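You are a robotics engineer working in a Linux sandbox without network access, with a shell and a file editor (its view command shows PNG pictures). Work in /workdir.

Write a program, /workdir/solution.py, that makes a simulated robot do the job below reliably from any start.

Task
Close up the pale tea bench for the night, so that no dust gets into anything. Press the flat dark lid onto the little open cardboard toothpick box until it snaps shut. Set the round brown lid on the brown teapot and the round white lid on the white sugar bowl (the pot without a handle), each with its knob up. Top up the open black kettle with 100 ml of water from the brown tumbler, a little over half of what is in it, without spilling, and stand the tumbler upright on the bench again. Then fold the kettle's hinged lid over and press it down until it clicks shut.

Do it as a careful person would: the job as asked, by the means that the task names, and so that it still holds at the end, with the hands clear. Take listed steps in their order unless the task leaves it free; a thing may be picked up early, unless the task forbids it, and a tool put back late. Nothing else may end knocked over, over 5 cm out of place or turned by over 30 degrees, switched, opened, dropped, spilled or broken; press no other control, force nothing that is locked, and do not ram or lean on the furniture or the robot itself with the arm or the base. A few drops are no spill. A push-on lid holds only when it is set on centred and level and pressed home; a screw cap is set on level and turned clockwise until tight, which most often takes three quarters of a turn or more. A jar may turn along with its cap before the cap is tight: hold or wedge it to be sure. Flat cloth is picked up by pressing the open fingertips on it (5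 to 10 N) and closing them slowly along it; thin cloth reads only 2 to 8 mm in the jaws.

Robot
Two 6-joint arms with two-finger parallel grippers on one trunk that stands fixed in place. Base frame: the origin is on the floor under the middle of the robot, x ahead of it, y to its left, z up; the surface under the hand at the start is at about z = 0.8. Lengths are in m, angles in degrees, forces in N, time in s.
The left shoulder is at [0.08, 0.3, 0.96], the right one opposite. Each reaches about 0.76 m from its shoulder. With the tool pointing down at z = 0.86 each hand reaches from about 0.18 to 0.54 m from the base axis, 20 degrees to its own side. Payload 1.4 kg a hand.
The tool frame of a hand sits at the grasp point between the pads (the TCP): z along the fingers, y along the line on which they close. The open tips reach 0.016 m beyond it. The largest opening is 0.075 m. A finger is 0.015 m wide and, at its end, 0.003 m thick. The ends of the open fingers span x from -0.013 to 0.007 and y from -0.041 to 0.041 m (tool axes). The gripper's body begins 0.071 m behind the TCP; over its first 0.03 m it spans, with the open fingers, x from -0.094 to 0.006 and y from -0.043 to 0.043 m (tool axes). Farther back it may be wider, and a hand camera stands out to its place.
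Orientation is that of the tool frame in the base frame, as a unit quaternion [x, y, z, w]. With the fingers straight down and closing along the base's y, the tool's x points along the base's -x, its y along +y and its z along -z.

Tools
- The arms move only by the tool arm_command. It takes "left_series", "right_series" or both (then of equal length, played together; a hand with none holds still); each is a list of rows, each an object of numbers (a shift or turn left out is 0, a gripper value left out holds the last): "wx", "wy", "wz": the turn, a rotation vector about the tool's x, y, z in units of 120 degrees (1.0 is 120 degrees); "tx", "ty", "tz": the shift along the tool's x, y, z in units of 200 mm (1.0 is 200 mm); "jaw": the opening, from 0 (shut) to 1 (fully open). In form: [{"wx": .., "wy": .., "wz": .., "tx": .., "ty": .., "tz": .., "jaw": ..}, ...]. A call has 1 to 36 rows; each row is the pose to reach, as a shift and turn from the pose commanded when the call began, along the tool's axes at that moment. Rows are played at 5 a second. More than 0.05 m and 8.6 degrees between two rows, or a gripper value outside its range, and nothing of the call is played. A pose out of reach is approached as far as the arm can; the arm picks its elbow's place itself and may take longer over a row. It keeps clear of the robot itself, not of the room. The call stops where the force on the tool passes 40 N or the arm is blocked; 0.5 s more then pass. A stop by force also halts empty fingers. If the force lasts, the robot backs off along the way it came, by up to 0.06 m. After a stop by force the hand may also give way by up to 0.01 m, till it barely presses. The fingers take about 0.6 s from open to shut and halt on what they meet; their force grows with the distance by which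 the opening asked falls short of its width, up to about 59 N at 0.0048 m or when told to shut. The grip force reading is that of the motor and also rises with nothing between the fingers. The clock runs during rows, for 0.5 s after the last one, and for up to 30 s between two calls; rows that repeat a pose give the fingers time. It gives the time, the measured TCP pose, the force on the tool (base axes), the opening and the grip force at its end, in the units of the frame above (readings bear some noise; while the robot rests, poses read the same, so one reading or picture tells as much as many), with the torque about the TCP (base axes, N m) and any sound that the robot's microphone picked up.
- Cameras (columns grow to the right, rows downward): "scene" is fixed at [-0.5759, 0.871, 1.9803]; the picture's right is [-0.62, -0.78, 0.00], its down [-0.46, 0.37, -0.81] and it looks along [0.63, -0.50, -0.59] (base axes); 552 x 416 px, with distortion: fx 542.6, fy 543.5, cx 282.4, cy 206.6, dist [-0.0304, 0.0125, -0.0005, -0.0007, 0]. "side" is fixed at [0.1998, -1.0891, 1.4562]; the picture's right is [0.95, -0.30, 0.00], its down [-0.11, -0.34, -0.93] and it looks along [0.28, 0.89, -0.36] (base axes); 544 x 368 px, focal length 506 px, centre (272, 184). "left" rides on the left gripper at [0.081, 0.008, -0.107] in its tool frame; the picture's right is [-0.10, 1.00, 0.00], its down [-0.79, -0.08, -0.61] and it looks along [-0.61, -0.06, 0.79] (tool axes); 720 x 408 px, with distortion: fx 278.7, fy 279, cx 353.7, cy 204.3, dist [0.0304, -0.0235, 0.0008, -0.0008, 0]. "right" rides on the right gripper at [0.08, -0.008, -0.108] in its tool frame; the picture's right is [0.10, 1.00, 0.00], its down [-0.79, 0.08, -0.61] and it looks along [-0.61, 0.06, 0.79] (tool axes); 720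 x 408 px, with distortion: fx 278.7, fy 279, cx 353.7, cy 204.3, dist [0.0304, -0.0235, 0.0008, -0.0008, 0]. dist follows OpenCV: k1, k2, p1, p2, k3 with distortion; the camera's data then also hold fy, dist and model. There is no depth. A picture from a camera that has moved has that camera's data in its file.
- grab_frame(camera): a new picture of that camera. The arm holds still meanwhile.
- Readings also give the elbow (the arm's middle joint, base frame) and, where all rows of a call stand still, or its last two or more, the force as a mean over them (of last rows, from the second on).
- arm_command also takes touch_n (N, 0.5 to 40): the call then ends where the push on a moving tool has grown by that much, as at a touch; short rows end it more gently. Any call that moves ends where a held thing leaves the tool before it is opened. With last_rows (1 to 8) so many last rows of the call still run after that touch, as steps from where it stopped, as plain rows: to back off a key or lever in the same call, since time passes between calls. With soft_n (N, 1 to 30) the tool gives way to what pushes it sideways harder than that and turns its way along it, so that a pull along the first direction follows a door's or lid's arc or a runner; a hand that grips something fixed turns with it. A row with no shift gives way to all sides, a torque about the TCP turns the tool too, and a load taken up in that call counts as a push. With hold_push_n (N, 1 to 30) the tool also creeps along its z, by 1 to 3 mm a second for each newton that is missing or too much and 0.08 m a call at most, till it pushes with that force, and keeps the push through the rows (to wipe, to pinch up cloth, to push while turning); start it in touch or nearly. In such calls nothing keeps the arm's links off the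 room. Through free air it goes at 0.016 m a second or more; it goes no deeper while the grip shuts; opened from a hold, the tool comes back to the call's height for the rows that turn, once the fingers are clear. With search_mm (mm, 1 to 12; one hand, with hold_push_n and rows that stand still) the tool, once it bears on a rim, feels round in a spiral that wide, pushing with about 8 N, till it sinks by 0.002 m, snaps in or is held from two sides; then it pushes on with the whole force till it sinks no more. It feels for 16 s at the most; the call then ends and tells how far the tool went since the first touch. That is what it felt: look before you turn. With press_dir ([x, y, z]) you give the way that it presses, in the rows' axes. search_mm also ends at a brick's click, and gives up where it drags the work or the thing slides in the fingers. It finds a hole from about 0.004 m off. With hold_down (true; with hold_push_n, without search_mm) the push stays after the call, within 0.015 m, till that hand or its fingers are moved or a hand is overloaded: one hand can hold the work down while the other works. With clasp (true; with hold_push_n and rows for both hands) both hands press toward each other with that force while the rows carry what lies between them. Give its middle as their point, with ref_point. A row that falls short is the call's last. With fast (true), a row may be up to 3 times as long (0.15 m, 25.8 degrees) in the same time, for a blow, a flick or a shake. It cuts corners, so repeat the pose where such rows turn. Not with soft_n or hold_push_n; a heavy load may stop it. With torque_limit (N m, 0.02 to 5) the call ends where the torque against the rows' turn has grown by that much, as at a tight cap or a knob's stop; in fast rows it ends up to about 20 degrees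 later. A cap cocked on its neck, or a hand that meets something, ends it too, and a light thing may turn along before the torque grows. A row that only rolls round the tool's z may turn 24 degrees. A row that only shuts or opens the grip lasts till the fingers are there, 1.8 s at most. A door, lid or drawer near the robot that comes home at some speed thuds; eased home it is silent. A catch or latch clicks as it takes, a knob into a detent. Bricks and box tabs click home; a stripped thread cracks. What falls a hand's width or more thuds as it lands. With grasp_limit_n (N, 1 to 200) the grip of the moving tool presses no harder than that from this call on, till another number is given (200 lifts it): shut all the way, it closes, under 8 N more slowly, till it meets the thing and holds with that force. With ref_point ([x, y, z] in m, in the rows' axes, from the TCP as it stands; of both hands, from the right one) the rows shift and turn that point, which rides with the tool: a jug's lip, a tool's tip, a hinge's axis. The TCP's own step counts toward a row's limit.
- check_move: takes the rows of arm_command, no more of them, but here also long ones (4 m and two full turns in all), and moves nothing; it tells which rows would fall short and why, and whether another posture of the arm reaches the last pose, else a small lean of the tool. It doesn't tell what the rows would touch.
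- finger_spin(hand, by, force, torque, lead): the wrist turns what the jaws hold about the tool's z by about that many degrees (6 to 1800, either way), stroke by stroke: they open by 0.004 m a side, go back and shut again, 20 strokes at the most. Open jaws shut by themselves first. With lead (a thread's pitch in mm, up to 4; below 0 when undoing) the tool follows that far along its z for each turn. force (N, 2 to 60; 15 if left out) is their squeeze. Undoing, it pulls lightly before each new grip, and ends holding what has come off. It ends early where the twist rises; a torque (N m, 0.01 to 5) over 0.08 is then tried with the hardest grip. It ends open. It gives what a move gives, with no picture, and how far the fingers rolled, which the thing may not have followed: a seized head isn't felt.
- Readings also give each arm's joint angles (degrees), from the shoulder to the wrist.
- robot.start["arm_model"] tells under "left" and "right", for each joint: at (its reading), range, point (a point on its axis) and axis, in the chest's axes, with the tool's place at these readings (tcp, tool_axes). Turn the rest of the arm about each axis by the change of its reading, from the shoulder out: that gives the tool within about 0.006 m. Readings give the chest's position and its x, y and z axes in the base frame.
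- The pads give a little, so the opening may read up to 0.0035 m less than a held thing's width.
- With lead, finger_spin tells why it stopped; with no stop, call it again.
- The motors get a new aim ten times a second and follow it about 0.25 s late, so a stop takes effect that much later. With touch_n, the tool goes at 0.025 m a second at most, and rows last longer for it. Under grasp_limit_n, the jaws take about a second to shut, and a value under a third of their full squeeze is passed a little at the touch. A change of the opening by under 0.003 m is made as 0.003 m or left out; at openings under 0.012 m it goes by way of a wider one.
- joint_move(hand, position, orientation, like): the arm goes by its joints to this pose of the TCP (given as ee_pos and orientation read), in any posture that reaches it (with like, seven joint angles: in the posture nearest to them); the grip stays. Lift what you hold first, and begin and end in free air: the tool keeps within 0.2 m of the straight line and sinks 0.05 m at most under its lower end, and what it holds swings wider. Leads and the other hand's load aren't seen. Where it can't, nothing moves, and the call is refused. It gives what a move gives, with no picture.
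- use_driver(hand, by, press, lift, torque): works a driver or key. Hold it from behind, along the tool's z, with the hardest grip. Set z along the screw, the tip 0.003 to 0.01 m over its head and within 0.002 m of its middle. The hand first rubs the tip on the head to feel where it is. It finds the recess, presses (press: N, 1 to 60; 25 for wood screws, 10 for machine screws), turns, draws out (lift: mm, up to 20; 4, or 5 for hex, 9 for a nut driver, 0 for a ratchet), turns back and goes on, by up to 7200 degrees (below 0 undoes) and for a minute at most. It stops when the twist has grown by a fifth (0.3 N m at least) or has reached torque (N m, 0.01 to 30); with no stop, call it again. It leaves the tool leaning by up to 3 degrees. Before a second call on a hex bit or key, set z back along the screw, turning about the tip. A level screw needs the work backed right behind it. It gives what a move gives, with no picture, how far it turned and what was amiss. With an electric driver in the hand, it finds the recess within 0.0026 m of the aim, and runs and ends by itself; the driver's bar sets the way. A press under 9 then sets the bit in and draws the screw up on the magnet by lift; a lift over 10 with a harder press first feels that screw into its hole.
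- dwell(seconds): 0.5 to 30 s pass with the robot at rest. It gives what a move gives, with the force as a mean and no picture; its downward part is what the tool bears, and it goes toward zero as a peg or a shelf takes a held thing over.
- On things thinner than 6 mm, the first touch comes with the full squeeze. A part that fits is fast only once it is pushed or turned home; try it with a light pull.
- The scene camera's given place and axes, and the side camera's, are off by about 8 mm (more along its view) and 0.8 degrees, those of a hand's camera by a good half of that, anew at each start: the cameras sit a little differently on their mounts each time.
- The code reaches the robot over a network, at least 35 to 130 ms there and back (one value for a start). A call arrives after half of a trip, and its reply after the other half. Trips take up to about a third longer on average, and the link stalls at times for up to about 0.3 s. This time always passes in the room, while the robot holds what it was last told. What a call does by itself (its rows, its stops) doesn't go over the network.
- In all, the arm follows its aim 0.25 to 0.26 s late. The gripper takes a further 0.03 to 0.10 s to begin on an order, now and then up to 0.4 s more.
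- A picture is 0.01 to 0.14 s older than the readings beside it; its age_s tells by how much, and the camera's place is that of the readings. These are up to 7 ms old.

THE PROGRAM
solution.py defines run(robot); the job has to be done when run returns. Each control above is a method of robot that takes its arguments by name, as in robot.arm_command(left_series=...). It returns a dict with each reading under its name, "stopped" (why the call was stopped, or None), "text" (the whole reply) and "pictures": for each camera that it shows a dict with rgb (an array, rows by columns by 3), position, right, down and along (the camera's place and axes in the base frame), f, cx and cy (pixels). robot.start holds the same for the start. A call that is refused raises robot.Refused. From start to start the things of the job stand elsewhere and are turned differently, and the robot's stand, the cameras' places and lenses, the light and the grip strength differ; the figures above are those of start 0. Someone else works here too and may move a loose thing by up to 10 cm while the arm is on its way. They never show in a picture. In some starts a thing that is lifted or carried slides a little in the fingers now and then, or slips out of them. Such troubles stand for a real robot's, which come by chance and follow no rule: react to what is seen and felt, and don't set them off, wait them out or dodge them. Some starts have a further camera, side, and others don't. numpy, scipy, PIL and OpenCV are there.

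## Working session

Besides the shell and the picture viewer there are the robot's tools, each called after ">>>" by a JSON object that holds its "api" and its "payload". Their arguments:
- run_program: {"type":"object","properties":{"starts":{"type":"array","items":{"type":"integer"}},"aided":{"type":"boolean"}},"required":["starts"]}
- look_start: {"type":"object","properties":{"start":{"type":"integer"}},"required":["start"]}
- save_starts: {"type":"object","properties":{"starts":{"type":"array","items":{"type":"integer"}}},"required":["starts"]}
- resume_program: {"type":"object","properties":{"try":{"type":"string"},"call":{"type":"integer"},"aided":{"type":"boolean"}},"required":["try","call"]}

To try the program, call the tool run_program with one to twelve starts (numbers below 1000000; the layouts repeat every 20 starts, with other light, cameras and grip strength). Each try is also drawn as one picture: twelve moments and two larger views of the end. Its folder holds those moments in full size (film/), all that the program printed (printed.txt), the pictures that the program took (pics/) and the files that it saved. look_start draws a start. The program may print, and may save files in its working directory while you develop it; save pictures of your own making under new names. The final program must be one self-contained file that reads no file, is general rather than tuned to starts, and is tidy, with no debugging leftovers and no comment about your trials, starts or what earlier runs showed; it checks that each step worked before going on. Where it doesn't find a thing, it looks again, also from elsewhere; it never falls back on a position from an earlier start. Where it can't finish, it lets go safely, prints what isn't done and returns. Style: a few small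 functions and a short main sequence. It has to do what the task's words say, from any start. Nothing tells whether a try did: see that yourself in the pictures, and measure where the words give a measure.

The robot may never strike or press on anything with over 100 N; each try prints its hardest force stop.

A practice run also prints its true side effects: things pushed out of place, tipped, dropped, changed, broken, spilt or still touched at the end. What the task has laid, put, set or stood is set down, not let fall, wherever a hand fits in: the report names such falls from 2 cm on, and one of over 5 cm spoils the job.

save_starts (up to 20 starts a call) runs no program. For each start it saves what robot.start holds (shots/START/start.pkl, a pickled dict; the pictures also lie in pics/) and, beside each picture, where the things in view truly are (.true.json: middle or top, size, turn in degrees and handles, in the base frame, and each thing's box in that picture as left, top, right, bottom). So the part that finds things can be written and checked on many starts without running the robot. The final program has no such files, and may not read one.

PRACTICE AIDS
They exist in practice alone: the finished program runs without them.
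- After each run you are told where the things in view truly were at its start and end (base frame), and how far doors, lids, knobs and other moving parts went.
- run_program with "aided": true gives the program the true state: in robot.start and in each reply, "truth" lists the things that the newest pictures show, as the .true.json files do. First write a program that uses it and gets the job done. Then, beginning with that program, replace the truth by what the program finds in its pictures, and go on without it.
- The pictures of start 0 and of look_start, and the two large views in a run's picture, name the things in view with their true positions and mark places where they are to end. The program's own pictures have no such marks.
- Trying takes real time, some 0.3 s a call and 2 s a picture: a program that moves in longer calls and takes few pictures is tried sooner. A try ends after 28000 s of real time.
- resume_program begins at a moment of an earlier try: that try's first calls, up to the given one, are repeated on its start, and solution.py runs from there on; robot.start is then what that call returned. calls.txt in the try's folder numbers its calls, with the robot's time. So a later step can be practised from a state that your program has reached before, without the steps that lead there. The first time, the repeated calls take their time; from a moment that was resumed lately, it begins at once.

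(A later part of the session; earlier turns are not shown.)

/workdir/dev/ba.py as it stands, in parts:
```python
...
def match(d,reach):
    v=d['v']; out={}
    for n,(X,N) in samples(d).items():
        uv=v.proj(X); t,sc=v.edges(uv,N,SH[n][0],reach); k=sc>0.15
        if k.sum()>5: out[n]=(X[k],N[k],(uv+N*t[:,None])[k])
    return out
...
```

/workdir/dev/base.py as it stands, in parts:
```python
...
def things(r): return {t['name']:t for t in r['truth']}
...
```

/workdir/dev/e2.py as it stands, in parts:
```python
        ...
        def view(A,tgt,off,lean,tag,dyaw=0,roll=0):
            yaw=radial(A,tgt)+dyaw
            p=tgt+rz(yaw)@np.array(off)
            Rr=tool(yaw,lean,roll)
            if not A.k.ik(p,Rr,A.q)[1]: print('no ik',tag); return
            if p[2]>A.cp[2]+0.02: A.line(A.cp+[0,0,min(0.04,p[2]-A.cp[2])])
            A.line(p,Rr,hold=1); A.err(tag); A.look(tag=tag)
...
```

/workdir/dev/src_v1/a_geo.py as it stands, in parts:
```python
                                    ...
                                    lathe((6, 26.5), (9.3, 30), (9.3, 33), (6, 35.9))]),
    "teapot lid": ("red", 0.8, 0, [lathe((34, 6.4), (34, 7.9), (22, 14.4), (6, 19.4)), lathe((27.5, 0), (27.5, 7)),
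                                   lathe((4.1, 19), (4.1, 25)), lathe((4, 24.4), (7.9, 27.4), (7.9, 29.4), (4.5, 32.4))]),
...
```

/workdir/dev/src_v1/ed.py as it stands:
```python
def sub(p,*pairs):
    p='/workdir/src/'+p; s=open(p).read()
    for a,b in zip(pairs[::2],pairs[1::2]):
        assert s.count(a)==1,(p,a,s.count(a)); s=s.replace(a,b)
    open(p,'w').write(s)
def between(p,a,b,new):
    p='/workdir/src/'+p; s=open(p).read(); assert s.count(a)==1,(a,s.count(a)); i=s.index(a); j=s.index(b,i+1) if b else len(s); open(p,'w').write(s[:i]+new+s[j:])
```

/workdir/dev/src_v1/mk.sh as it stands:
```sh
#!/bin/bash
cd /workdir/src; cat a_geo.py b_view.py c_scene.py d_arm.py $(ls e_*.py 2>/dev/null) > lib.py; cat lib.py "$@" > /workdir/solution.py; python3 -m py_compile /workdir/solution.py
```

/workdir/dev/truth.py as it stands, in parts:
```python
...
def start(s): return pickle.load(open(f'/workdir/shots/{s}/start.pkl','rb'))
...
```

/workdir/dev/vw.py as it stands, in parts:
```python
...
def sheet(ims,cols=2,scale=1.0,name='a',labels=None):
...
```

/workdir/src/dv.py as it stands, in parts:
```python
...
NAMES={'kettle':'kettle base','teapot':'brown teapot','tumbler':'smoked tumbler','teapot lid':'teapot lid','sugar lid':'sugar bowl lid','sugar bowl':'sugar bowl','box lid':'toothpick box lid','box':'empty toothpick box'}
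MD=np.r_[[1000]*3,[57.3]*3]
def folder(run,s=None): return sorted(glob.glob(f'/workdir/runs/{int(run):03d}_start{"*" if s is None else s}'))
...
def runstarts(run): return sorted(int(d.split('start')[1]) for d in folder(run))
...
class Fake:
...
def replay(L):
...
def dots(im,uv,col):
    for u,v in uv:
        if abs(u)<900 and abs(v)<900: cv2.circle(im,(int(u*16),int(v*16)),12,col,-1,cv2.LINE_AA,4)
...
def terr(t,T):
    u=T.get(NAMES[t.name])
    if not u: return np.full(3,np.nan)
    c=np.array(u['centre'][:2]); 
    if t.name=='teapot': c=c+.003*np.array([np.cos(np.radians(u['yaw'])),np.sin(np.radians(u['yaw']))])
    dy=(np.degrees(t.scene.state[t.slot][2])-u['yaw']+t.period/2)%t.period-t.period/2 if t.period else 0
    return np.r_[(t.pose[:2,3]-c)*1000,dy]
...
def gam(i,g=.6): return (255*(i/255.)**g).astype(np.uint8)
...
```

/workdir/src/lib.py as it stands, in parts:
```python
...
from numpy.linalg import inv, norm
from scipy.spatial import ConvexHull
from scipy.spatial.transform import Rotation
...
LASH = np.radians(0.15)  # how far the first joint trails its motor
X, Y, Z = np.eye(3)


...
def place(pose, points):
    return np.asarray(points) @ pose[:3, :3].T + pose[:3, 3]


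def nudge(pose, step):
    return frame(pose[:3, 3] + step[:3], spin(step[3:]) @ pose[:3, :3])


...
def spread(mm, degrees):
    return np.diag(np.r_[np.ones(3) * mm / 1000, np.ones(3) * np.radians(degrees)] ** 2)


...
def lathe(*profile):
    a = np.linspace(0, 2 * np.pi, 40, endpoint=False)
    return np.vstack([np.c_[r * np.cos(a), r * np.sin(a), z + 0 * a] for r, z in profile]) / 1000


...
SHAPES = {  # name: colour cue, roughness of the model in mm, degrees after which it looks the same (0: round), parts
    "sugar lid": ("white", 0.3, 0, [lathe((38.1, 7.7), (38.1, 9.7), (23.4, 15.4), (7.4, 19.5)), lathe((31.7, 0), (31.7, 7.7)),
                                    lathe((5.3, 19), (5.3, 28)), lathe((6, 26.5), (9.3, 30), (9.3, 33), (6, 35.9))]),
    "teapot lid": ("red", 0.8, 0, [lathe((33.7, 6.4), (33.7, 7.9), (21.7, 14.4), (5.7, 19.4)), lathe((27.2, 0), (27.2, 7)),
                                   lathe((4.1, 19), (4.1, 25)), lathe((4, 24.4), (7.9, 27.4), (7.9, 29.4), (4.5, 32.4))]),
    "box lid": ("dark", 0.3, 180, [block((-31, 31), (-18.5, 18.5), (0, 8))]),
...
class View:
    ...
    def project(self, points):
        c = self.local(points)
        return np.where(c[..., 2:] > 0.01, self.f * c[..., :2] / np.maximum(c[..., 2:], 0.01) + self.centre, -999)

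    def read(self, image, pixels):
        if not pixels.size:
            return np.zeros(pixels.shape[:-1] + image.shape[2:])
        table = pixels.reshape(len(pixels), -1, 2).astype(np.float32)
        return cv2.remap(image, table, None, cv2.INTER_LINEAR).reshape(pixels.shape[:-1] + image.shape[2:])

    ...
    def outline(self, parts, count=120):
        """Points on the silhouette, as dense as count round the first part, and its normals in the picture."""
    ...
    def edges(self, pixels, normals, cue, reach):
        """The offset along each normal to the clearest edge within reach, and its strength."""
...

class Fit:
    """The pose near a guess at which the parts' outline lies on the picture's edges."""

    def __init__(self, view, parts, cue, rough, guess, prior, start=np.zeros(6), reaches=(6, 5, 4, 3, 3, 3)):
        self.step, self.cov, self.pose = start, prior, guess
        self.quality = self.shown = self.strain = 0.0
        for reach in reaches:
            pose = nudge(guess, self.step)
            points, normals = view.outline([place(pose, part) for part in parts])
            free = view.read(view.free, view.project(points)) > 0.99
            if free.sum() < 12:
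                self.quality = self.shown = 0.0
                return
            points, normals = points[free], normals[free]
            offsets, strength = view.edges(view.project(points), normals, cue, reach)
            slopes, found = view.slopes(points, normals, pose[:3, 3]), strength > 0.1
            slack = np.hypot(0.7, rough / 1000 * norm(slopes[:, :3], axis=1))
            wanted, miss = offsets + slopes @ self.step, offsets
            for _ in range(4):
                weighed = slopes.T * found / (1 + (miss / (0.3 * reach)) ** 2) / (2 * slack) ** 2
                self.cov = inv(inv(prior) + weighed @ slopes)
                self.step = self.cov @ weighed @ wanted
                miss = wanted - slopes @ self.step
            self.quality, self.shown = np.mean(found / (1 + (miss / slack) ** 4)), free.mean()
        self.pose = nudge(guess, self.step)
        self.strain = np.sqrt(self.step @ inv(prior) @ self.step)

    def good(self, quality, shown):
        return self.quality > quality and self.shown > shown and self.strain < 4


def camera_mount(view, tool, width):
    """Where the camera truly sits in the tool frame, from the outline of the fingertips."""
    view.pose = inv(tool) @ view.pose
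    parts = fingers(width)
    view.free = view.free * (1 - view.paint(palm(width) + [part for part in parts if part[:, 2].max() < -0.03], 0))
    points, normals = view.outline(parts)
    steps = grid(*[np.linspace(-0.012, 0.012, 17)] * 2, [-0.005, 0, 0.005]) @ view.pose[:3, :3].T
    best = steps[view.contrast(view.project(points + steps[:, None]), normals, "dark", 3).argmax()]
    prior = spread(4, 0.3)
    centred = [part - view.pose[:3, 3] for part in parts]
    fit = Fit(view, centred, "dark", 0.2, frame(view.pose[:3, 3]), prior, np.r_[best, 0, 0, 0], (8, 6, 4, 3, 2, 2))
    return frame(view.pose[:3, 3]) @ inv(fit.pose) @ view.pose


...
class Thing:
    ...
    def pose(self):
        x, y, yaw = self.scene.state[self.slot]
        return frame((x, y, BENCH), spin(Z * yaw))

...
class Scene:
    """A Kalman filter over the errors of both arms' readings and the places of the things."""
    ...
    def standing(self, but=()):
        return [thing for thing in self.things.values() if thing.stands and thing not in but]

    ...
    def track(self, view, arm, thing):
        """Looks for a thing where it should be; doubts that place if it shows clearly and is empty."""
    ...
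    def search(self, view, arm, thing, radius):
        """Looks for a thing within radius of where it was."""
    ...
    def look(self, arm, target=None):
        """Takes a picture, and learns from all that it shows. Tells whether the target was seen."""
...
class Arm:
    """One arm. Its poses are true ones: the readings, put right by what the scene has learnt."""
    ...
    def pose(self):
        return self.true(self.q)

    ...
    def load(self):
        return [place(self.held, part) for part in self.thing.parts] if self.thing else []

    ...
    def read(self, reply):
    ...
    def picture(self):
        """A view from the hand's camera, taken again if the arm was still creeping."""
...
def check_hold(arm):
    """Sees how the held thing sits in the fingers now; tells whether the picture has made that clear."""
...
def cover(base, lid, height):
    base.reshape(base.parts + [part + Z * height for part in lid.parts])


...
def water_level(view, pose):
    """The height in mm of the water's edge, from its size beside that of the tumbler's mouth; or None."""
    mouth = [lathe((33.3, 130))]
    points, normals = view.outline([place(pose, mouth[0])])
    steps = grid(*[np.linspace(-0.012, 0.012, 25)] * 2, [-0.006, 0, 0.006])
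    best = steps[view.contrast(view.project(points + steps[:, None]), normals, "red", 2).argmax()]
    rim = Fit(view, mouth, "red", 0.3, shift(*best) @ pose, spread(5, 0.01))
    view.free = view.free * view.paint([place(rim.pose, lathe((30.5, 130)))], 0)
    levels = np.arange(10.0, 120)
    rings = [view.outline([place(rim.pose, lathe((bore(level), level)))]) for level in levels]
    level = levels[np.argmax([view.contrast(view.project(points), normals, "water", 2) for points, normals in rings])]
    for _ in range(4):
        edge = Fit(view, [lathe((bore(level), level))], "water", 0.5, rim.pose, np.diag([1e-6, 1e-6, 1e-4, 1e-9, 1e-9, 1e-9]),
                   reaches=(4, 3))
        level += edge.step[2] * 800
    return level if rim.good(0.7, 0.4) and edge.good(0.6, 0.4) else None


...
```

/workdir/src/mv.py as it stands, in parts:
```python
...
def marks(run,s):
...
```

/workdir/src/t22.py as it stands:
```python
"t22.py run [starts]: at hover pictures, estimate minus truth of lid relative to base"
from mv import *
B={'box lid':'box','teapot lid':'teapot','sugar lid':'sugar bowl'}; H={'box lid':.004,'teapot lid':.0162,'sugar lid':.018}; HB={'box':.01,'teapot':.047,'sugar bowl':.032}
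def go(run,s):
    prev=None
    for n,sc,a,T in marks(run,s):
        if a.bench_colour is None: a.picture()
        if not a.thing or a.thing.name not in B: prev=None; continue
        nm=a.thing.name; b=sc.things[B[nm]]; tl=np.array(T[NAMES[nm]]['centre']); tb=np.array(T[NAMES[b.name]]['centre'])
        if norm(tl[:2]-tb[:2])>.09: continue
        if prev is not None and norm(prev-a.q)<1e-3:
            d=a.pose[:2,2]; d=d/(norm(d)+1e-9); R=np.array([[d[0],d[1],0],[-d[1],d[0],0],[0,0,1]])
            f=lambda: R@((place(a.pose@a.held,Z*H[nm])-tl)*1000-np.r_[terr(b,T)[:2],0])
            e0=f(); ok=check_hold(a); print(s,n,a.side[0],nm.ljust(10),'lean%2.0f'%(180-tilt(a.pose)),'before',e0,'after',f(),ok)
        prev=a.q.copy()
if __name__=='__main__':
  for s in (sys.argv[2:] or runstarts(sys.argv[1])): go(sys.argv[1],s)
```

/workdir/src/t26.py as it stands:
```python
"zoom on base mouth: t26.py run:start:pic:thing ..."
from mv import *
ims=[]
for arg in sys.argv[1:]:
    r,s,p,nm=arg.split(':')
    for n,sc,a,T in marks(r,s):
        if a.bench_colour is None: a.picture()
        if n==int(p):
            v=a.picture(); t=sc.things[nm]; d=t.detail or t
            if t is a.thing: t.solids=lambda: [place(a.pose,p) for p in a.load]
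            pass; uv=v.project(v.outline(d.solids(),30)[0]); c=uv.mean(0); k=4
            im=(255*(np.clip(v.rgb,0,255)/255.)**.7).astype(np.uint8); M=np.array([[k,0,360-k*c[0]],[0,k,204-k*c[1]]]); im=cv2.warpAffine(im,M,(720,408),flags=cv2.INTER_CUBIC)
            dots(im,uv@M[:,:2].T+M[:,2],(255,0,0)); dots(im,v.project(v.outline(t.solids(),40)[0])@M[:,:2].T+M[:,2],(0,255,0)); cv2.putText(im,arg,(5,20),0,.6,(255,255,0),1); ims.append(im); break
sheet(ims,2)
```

```bash
cd /workdir/runs; grep -h "TRIAL\|HANG\|TROUBLE\|can't" 025_start*/notes.txt | cut -d' ' -f5- | cut -c1-170
```

```text
[-1 -1] [-1.  -1.6 -0.2] 11 12 21 y-1 t8/0 |  6  6 13 y 0 t9/0 |  6  6 12 y 0 t8/0 |  4  6 12 y-2 t7/0 | -2  5 13 y 0 t3/0 F8 up4.7 
[1 1] [0.5 1.4 0.1] -9 -7 19 y 0 t9/0 | -8 -6 13 y 0 t9/0 | -7 -6 13 y 0 t9/0 | -6 -5 13 y 1 t9/0 | -6 -3 13 y 0 t2/1 F7 up5.1 
[-1  1] [ 2.   0.3 -0.9]  3 -5 19 y-1 t9/0 |  1 -1 16 y-1 t10/0 |  1 -1 11 y 0 t10/2 |  0  0 10 y 0 t9/4 |  0  0 11 y 0 t0/0 F6 up3.0 
[-1 -1] [-1.1  1.9  0.1]  6  5 17 y 1 t9/0 |  6  5 13 y 0 t8/0 |  6  4 13 y-1 t8/0 |  6  4 12 y-1 t7/0 |  2  2 13 y 0 t2/1 F7 up5.1 
[1 1] [-2.1 -0.1 -0.8] -4 -12 18 y-1 t9/0 | -4 -10 13 y-1 t9/0 | -5 -10 12 y-1 t9/0 | -3 -8 12 y-2 t9/0 | -1 -8 13 y-3 t1/0 F6 up5.2 
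[-1  1] [ 0.7 -0.1 -0.4]  7 -5 20 y-1 t9/0 |  2 -2 14 y-1 t10/0 |  1 -1 11 y 0 t10/1 |  0  0 10 y 0 t9/2 |  1 -1 12 y 0 t1/0 F7 up4.1 
[-1 -1] [ 0.5  1.  -1.2]  6 -0 18 y-1 t9/1 |  5  2 14 y-1 t7/12 |  3  1 12 y-2 t8/1 |  0  0 10 y 0 t9/1 |  0  0  6 y 1 t0/0 F4 up-1.3 heard: snap
TROUBLE can't find the box
```

```bash
cd /workdir/src; python3 - <<'E'
from mv import *
import lib
_F=lib.Fit.good; Q=[]
def good(s,*a):
    r=_F(s,*a); Q.append('q%.2f/%.2f/%.1f@%s'%(s.quality,s.shown,s.strain,(s.pose[:2,3]*1000).round())); return r
lib.Fit.good=good
ims=[]
for n,sc,a,T in marks(25,5):
    v=a.picture(); b=sc.things['box']; fl=(b.stands,b.sure); Q.clear(); r=sc.search(v,a,b,2); 
    uv=v.project(np.array([[.421,.052,.81]]))[0]
    if 0<uv[0]<720 and 0<uv[1]<408:
        print(n,a.side[0],fl,r,[q for q in Q if '@[4' in q][:2],sc.things['box lid'].pose[:2,3]*1000)
        k=4; M=np.array([[k,0,180-k*uv[0]],[0,k,130-k*uv[1]]]); im=cv2.warpAffine(gam(np.clip(v.rgb,0,255),.7),M,(360,260),flags=cv2.INTER_CUBIC); cv2.putText(im,str(n),(5,20),0,.6,(255,255,0),1); ims.append(im)
sheet(ims[:12],4)
E
```

```text
1 l (False, False) True ['q0.98/1.00/1.4@[417.  47.]', 'q0.79/1.00/5.3@[457. 176.]'] [0. 0.]
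2 r (False, False) True ['q1.00/0.86/0.9@[437.  81.]', 'q0.99/0.86/1.1@[437.  81.]'] [436.3 173.6]
3 l (False, False) True ['q0.89/1.00/1.7@[428.  49.]', 'q0.90/1.00/1.7@[428.  49.]'] [436.4 175.1]
4 r (False, False) True ['q0.92/1.00/1.6@[429.  52.]'] [437.4 174.2]
6 r (False, False) False ['q0.99/0.55/1.0@[429.  53.]', 'q0.15/1.00/0.9@[489. 271.]'] [436.3 176.1]
7 l (False, False) True ['q0.93/1.00/1.6@[424.  47.]', 'q0.93/1.00/1.6@[424.  47.]'] [436.4 177.1]
8 r (False, False) True ['q0.98/1.00/2.0@[424.  51.]', 'q0.97/1.00/2.2@[424.  51.]'] [434.1 178.5]
9 l (False, False) True ['q0.94/0.89/1.6@[425.  46.]'] [433.6 178.1]
10 r (False, False) False ['q0.69/0.53/0.8@[428.  72.]', 'q0.69/0.53/0.6@[428.  72.]'] [433.6 177.8]
11 l (False, False) True ['q0.88/1.00/1.6@[424.  48.]', 'q0.35/1.00/0.5@[437.  34.]'] [433.8 177.6]
12 r (False, False) True ['q0.96/0.82/2.2@[423.  54.]', 'q0.61/0.53/2.3@[405.  68.]'] [433.  178.2]
14 r (False, False) False ['q0.95/0.54/0.7@[425.  54.]', 'q0.42/1.00/0.2@[442. 304.]'] [432.6 177.8]
15 l (False, False) False [] [432.5 177.9]
16 r (False, False) False ['q0.89/0.47/0.1@[421.  68.]'] [431.6 178.1]
```

View /workdir/view/a.png

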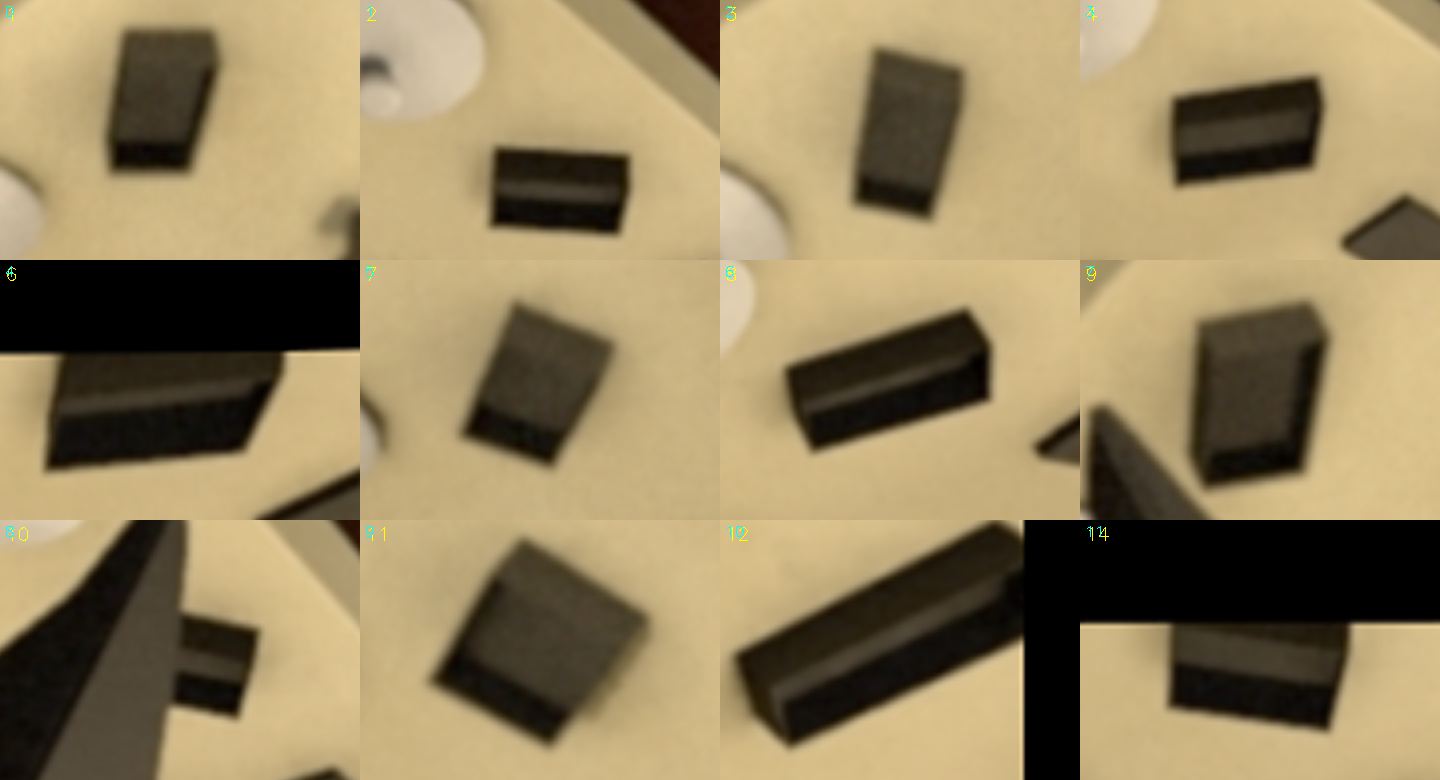

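```bash
cd /workdir/src; python3 - <<'E'
from mv import *
import lib
_F=lib.Fit.good; Q=[]
def good(s,*a):
    r=_F(s,*a); Q.append('q%.2f/%.2f/%.1f@%s'%(s.quality,s.shown,s.strain,(s.pose[:2,3]*1000).round())); return r
lib.Fit.good=good
for n,sc,a,T in marks(25,5):
    print(n,{k:(t.stands,t.sure,(t.pose[:2,3]*1000).round()) for k,t in sc.things.items() if t.stands})
    Q.clear(); sc.look(a); print('  ',sc.things['box'].sure,[q for q in Q if '@[4' in q])
    if n>=3: break
E
```

```text
1 {}
   False ['q0.90/1.00/0.5@[400. -55.]', 'q0.90/1.00/0.5@[400. -54.]', 'q0.90/1.00/0.5@[400. -55.]', 'q0.99/1.00/1.3@[433. 175.]', 'q0.72/1.00/0.4@[419.  48.]', 'q0.73/1.00/1.3@[425.  48.]', 'q0.33/0.69/0.2@[459. 314.]']
2 {'sugar lid': (True, True, array([411., -60.])), 'box lid': (True, True, array([436., 174.])), 'sugar bowl': (True, True, array([578., -84.])), 'tumbler': (True, True, array([594., 267.]))}
   False ['q0.93/1.00/1.4@[418. -40.]', 'q0.95/0.70/0.9@[428. 176.]', 'q0.74/1.00/0.8@[426.  47.]', 'q0.74/1.00/0.8@[426.  47.]']
3 {'sugar lid': (True, True, array([420., -59.])), 'teapot lid': (True, True, array([ 400., -207.])), 'box lid': (True, True, array([438., 175.])), 'sugar bowl': (True, True, array([588., -77.])), 'teapot': (True, True, array([ 581., -282.])), 'tumbler': (True, True, array([592., 276.]))}
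   False ['q0.94/1.00/0.9@[419. -56.]', 'q0.98/1.00/0.7@[437. 175.]', 'q0.80/1.00/0.7@[426.  46.]']
```

```bash
cd /workdir/src; python3 - <<'E'
from mv import *
import lib
_F=lib.Fit.good; Q=[]
def good(s,*a):
    r=_F(s,*a); Q.append(s); return r
lib.Fit.good=good
ims=[]
for n,sc,a,T in marks(25,5):
    Q.clear(); sc.look(a); 
    for f in Q:
        if norm(f.pose[:2,3]-[.421,.052])<.02: 
            print(n,'q%.2f'%f.quality,f.step*MD); v=a.picture(); uv=v.project(v.outline([place(f.pose,sc.things['box'].parts[0])],30)[0]); c=uv.mean(0); k=5
            M=np.array([[k,0,180-k*c[0]],[0,k,150-k*c[1]]]); im=cv2.warpAffine(gam(np.clip(v.rgb,0,255),.7),M,(360,300),flags=cv2.INTER_CUBIC); dots(im,uv@M[:,:2].T+M[:,2],(255,0,0)); ims.append(im); break
    print('   state',sc.state[a.slot[:6]]*57.3,sc.state[a.slot[6:9]]*1000)
    if n>=4: break
sheet(ims,4)
for n,sc,a,T in marks(24,5):
    if n in(2,3,4,5,30): print(n,[(sc.state[a.slot[:6]]*57.3,sc.state[a.slot[6:9]]*1000) for a in sc.arms],sc.things['box'].sure)
E
```

```text
1 q0.72 [-3.4  3.3 -0.2 -0.2 -0.2 -2.7]
   state [-0.1  0.  -0.1 -1.2  1.3 -0.8] [0.4 0.1 0.4]
2 q0.74 [ 1.1  2.1 -0.8 -0.   0.2 -1.5]
   state [-0.1 -0.3  0.6  2.8  1.4 -0.3] [-0.4  0.7 -1.9]
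3 q0.80 [ 1.5  0.9 -0.7  0.1 -0.1 -1.6]
   state [-0.5  0.5  0.4 -2.1  1.2  0.1] [ 1.3 -0.8  0.7]
4 q0.77 [ 1.4  2.1 -0.5 -0.   0.  -1.8]
   state [-0.2 -0.9  0.1  3.5  1.5 -0.3] [-0.9  0.3 -2.2]
2 [(array([ 0.1,  0.3, -0.5, -1.4,  1.1,  0.2]), array([-0.1,  0.4,  1.2])), (array([0., 0., 0., 0., 0., 0.]), array([0., 0., 0.]))] True
3 [(array([-0.1,  0.4, -0.2, -1.5,  1.6,  1.1]), array([0.8, 1.2, 1.9])), (array([ 0.6, -0.5,  0. ,  3.3,  1.5,  0.1]), array([-1. , -1.3,  0.3]))] True
4 [(array([-0.2,  0.7, -0. , -1.7,  0.9,  0.6]), array([1.4, 1.7, 3. ])), (array([ 0.8, -0.6, -0.1,  3.6,  1.6,  0.6]), array([-1.4, -1.7,  0.6]))] True
5 [(array([-0.1,  0.8, -0.1, -1.7,  1. ,  0.8]), array([1.3, 2. , 3.3])), (array([ 0.6, -0.6, -0. ,  3.4,  1.5,  0.2]), array([-1.3, -2.1,  0.3]))] True
30 [(array([ 0.1,  0.7, -0.9, -0.9,  1.3,  1.6]), array([1.3, 1.3, 1.8])), (array([ 0.4,  0.2, -0.1,  3.2,  1.3, -0.7]), array([-1.3, -1.7, -0.1]))] True
```

View /workdir/view/a.png

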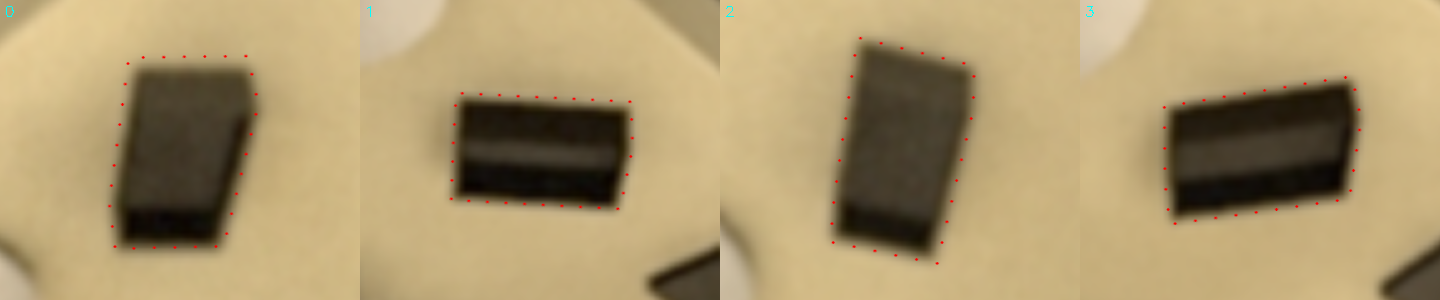

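```bash
cd /workdir/src; python3 - <<'E'
from ed import *
sub('a_geo.py','lathe((38.1, 7.7), (38.1, 9.7), (23.4, 15.4), (7.4, 19.5)), lathe((31.7, 0), (31.7, 7.7))','lathe((38.7, 7.7), (38.7, 9.7), (24, 15.4), (8, 19.5)), lathe((32.3, 0), (32.3, 7.7))',
'lathe((33.7, 6.4), (33.7, 7.9), (21.7, 14.4), (5.7, 19.4)), lathe((27.2, 0), (27.2, 7))','lathe((34, 6.4), (34, 7.9), (22, 14.4), (6, 19.4)), lathe((27.5, 0), (27.5, 7))')
between('b_view.py','class Fit:','    def good(','''class Fit:
    """The pose near a guess at which the parts' outline lies on the picture's edges. Blur may swell or
    shrink the outline by some part of a pixel."""

    def __init__(self, view, parts, cue, rough, guess, prior, start=np.zeros(6), reaches=(6, 5, 4, 3, 3, 3), swell=SWELL):
        self.step, self.cov, self.pose = start, prior, guess
        self.quality = self.shown = self.strain = 0.0
        known = block_diag(inv(prior), swell ** -2)
        for reach in reaches:
            pose = nudge(guess, self.step)
            points, normals = view.outline([place(pose, part) for part in parts])
            free = view.read(view.free, view.project(points)) > 0.99
            if free.sum() < 12:
                self.quality = self.shown = 0.0
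                return
            points, normals = points[free], normals[free]
            offsets, strength = view.edges(view.project(points), normals, cue, reach)
            slopes, found = np.c_[view.slopes(points, normals, pose[:3, 3]), np.ones(len(points))], strength > 0.1
            slack = np.hypot(0.7, rough / 1000 * norm(slopes[:, :3], axis=1))
            wanted, miss = offsets + slopes[:, :6] @ self.step, offsets
            for _ in range(4):
                weighed = slopes.T * found / (1 + (miss / (0.3 * reach)) ** 2) / (2 * slack) ** 2
                cov = inv(known + weighed @ slopes)
                best = cov @ weighed @ wanted
                miss = wanted - slopes @ best
            self.step, self.cov = best[:6], cov[:6, :6]
            self.swell = best[6]
            self.quality, self.shown = np.mean(found / (1 + (miss / slack) ** 4)), free.mean()
        self.pose = nudge(guess, self.step)
        self.strain = np.sqrt(self.step @ inv(prior) @ self.step)

''')
sub('a_geo.py','from scipy.spatial import ConvexHull','from scipy.linalg import block_diag\nfrom scipy.spatial import ConvexHull','''X, Y, Z = np.eye(3)''','''X, Y, Z = np.eye(3)
SWELL = float(__import__("os").environ.get("SWELL", 0.6))''')
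sub('b_view.py',"(8, 6, 4, 3, 2, 2))","(8, 6, 4, 3, 2, 2), float(__import__('os').environ.get('FSWELL', 0.01)))")
sub('e_pour.py','''spread(5, 0.01))''','''spread(5, 0.01), swell=0.01)''','''                   reaches=(4, 3))''','''                   reaches=(4, 3), swell=0.01)''')
E
./mk.sh; cat > t30.py <<'E'
"full replay of the estimator through logged runs: t30.py run[:start] ..."
from t22 import *
import lib,re,os
from multiprocessing import Pool
def go(arg):
    run,s=arg; L=load(run,s); r=Fake(L[0][2]); sc=Scene(); arms={x:Arm(r,sc,x) for x in('left','right')}; T={t['name']:t for t in r.start.get('truth',[])}
    job={}; f=folder(run,s)[0]+'/notes.txt'
    for l in open(f) if os.path.exists(f) else []:
        m=re.match(r'\d+ t\d+ p(\d+) (confirm (.*) (?:True|False)|check_hold|measure_water|lid_seen)',l)
        if m: job[int(m[1])]=m[3] or m[2]
    p=0; out=[]; E=[]; first={}; shut={}; done=set(); hov=set(); frames=0
    for i,(name,kw,q) in enumerate(L[1:]):
        for t in q.get('truth',[]) or []: T[t['name']]=t
        if name=='grab_frame': r.frame=q; frames+=1
        elif name=='mark':
            p=frames; a=arms[q['side']]
            for k,(st,su,lo,np_) in q['flags'].items():
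                t=sc.things[k]
                if np_>len(t.parts): l,h={'box':('box lid',.013),'teapot':('teapot lid',.087),'sugar bowl':('sugar lid',.058)}[k]; cover(t,sc.things[l],h); sc.things[l].stands=sc.things[l].loose=False
            if q['thing']=='tumbler' or job.get(p) in('measure_water','lid_seen'): break
            if q['thing'] and a.thing is None:
                a.thing=sc.things[q['thing']]; a.held=inv(shut[a.side])@a.thing.pose; a.thing.stands=a.thing.loose=False
            if not q['thing'] and a.thing:
                if q['flags'][a.thing.name][2]: a.thing.loose=True; a.thing.sure=False
                a.thing=None
            j=job.get(p)
            if j=='check_hold':
                ok=check_hold(a); nm=a.thing.name; b=sc.things[B[nm]]; tl=np.array(T[NAMES[nm]]['centre'])
                if job.get(p-1)==b.name and (nm,p//4) not in hov and sum(h[0]==nm for h in hov)<2:
                    hov.add((nm,p//4)); d=a.pose[:2,2]; d=d/(norm(d)+1e-9); R=np.array([[d[0],d[1],0],[-d[1],d[0],0],[0,0,1]])
                    E.append((nm,R@((place(a.pose@a.held,Z*H[nm])-tl)*1000-np.r_[terr(b,T)[:2],0]),terr(b,T)[2]))
            else:
                seen=sc.look(a,sc.things.get(j))
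                if j and not seen: out.append('MISS p%d %s'%(p,j))
                for k,t in sc.things.items():
                    if t.sure: first.setdefault(k,p)
                if p==6: out.append('err6 %.0f'%np.nanmax([norm(terr(t,T)[:2]) for t in sc.standing()]))
            if p>40: break
        elif 'left_ee_pos' in q:
            for a in arms.values():
                a.read(q)
                if kw.get(a.side+'_series',[{}])[0].get('jaw')==0 and a.thing is None: shut[a.side]=a.pose
    return '%s:%s '%arg+''.join(str(min(9,first.get(k,0))) for k in SHAPES)+' '+' '.join(out[:5])+' '+' '.join(nm[0]+str(e) for nm,e,y in E),E
if __name__=='__main__':
    args=[(a.split(':')[0],s) for a in sys.argv[1:] for s in (a.split(':')[1:] or runstarts(a))]
    res=Pool(2).map(go,args)
    if not os.environ.get('Q'): print('\n'.join(r[0] for r in res))
    for nm in B:
        e=np.array([[*e,y] for r in res for n,e,y in r[1] if n==nm])
        if len(e): print(nm,len(e),'mean',e.mean(0),'sd',e.std(0))
E
export OMP_NUM_THREADS=1 OPENBLAS_NUM_THREADS=1; time SWELL=0.01 python3 t30.py 21 24 25; SWELL=0.6 python3 t30.py 21 24 25;  Q=1 SWELL=0.6 FSWELL=0.6 python3 t30.py 21 24 25
```

```text
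21:2 12112113 err6 5 b[ 2.3 -1.6  1. ] t[ 1.6 -0.5 -1.2] s[ 2.5  1.1 -0.3]
24:3 23112213 err6 5 
24:4 12412131 err6 2 b[-0.4  1.   0.6] b[-0.4  0.1  0.6] t[ 0.4  0.  -1. ] s[0.2 0.7 0.2]
24:5 12111113 err6 8 MISS p16 sugar lid MISS p18 sugar lid b[-0.5  0.3  1.2] t[ 0.5 -0.3 -0. ] s[ 0.7  2.2 -0.6] s[ 1.   0.3 -0.5]
24:6 11113114 err6 3 b[-1.3  0.6  1.2] t[ 1.8  1.2 -0.4] s[ 1.8 -0.   0.2] s[5.6 1.1 9.1]
25:4 12412131 err6 2 b[-1.5  0.5 -0.1] b[-0.4 -0.1  0.6]
25:5 12123213 err6 6 
box lid 7 mean [-0.3  0.1  0.7 -0. ] sd [1.1 0.8 0.4 0.4]
teapot lid 4 mean [ 1.   0.1 -0.6  0. ] sd [0.6 0.7 0.5 0. ]
sugar lid 6 mean [2.  0.9 1.3 0. ] sd [1.8 0.7 3.5 0. ]
21:2 12112113 err6 7 b[ 1.4 -2.6  0.9] t[-0.1 -0.2  0.1] s[2.2 1.3 0.1]
24:3 23112213 err6 7 
24:4 12412131 err6 2 b[-0.   1.  -0.1] b[ 0.   0.2 -0.1] t[ 0.5  0.2 -0.9] s[-0.4  0.7  0.4]
24:5 12111113 err6 5 MISS p16 sugar lid b[-0.   0.3  0.2] t[ 0.7 -0.2 -0. ] s[ 4.3  4.2 -3.7] s[ 4.4  0.4 -2.1]
24:6 11113114 err6 3 b[-0.9  0.5  0.9] t[0.9 1.3 0.2] s[ 0.7 -0.1  0.4] s[5.2 1.  8.9]
25:4 12192131 err6 93 b[-0.7  0.5 -0.7] b[ 0.1 -0.1 -0.1]
25:5 12111213 err6 7 
box lid 7 mean [-0.  -0.   0.1  0.1] sd [0.7 1.1 0.5 0.5]
teapot lid 4 mean [ 0.5  0.3 -0.2  0. ] sd [0.3 0.6 0.4 0. ]
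sugar lid 6 mean [2.7 1.3 0.7 0. ] sd [2.1 1.4 4.  0. ]
box lid 7 mean [0.3 0.1 0.2 0.2] sd [1.  0.8 0.5 0.5]
teapot lid 4 mean [0.  0.3 0.1 0. ] sd [0.8 0.6 0.1 0. ]
sugar lid 6 mean [2.6 1.2 0.7 0. ] sd [2.4 1.4 4.  0. ]
real	0m25.783s
user	0m46.246s
sys	0m0.455s
```

```bash
cd /workdir/src; export OMP_NUM_THREADS=1; cat > t31.py <<'E'
"t31.py run start names npics: trace of fits in a from-scratch replay of the survey"
from mv import *
import lib
_F=lib.Fit.good; Q=[]; cur=[None]
def good(s,*a):
    r=_F(s,*a)
    if cur[0] in sys.argv[3].split(',') and s.quality>.45: Q.append('%s%s q%.2f/%.2f/%.1f sw%.1f@%s'%(cur[0],'+' if r else '',s.quality,s.shown,s.strain,getattr(s,'swell',0),(s.pose[:2,3]*1000).round()))
    return r
lib.Fit.good=good
_A=Scene.aim
def aim(s,v,a,t): cur[0]=t.name; _A(s,v,a,t)
Scene.aim=aim
for n,(sc,a,T) in enumerate(replay(load(*sys.argv[1:3]))):
    Q.clear(); sc.look(a); print(n+1,a.side[0],' | '.join(dict.fromkeys(Q)))
    if n+1>=int(sys.argv[4]): break
print({k:(np.array(T[NAMES[k]]['centre'][:2])*1000,t.pose[:2,3]*1000) for k,t in sc.things.items() if k in sys.argv[3].split(',')})
E
python3 t31.py 25 4 "box,box lid" 6
```

```text
1 l box lid q0.57/1.00/1.2 sw1.1@[ 698. -321.] | box lid+ q0.87/1.00/1.5 sw1.8@[448. 238.] | box lid q0.70/1.00/0.3 sw0.2@[ 678. -459.] | box lid q0.70/1.00/0.3 sw0.2@[ 677. -457.] | box lid q0.50/1.00/0.5 sw0.5@[524. 216.] | box q0.60/1.00/0.4 sw-0.4@[ 667. -292.] | box q0.61/1.00/0.6 sw-0.3@[ 670. -296.] | box q0.46/1.00/0.6 sw-0.7@[ 645. -436.] | box q0.48/1.00/1.3 sw-0.8@[ 645. -436.]
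2 r box lid+ q0.67/0.62/2.3 sw0.4@[436. 238.] | box q0.51/0.98/1.0 sw-0.5@[613.  87.] | box q0.80/0.64/1.0 sw-1.7@[ 671. -391.] | box q0.56/0.91/1.5 sw-0.2@[610.  87.] | box q0.63/0.45/0.3 sw-0.3@[535. 373.]
3 l box lid+ q0.77/0.97/1.1 sw1.2@[451. 227.] | box q0.69/1.00/0.5 sw0.2@[ 484. -450.]
4 r box lid+ q0.69/0.98/0.9 sw0.4@[451. 225.] | box q0.48/1.00/0.4 sw-1.6@[377. 266.] | box q0.48/1.00/0.5 sw-1.6@[377. 266.] | box q0.49/1.00/0.4 sw-1.6@[377. 266.] | box q0.48/1.00/0.8 sw-1.6@[377. 266.]
5 l box q0.58/1.00/0.3 sw-0.9@[ 482. -491.] | box q0.56/1.00/2.4 sw-0.8@[ 483. -492.] | box q0.50/1.00/0.3 sw-1.0@[ 648. -502.] | box q0.59/1.00/0.4 sw-1.5@[ 402. -347.] | box q0.48/1.00/0.2 sw-1.1@[ 431. -347.]
6 r box lid+ q0.66/1.00/1.5 sw0.7@[451. 220.] | box q0.46/1.00/0.7 sw0.1@[383. 270.] | box q0.49/1.00/0.3 sw-0.2@[395. 258.] | box q0.48/1.00/0.3 sw-0.2@[395. 258.]
{'box lid': (array([380., 280.]), array([453.6, 223. ])), 'box': (array([449., 226.]), array([0., 0.]))}
```

```bash
cd /workdir/src; export OMP_NUM_THREADS=1; python3 t26.py "24:5:20:sugar bowl" "24:5:16:sugar lid"; cat >> t30.py <<'E'
E
python3 - <<'E'
from mv import *
import lib
_F=lib.Fit.good
def good(s,*a):
    r=_F(s,*a); print('   q%.2f sh%.2f st%.1f sw%.1f'%(s.quality,s.shown,s.strain,getattr(s,'swell',0)),s.step*MD,r); return r
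for n,sc,a,T in marks(24,5):
    if a.bench_colour is None: a.picture()
    if n in(16,19):
        t=sc.things['sugar bowl' if n==19 else 'sugar lid']; v=a.picture()
        for o in sc.standing([t]): sc.track(v,a,o)
        sc.cov[t.slot,t.slot]+=[4e-6,4e-6,0]; lib.Fit.good=good
        for sh in (t.detail,t):
            if sh: sc.track(v,a,sh)
        lib.Fit.good=_F
E
```

```text
   q0.60 sh0.90 st0.8 sw0.2 [ 0.1  0.  -0.1  0.2 -0.2 -0. ] False
   q0.87 sh0.78 st1.1 sw0.2 [-0.9 -2.  -0.3  0.1 -0.2  0. ] True
   q0.94 sh0.47 st0.2 sw0.0 [-0.   0.1  0.  -0.  -0.  -0. ] True
```

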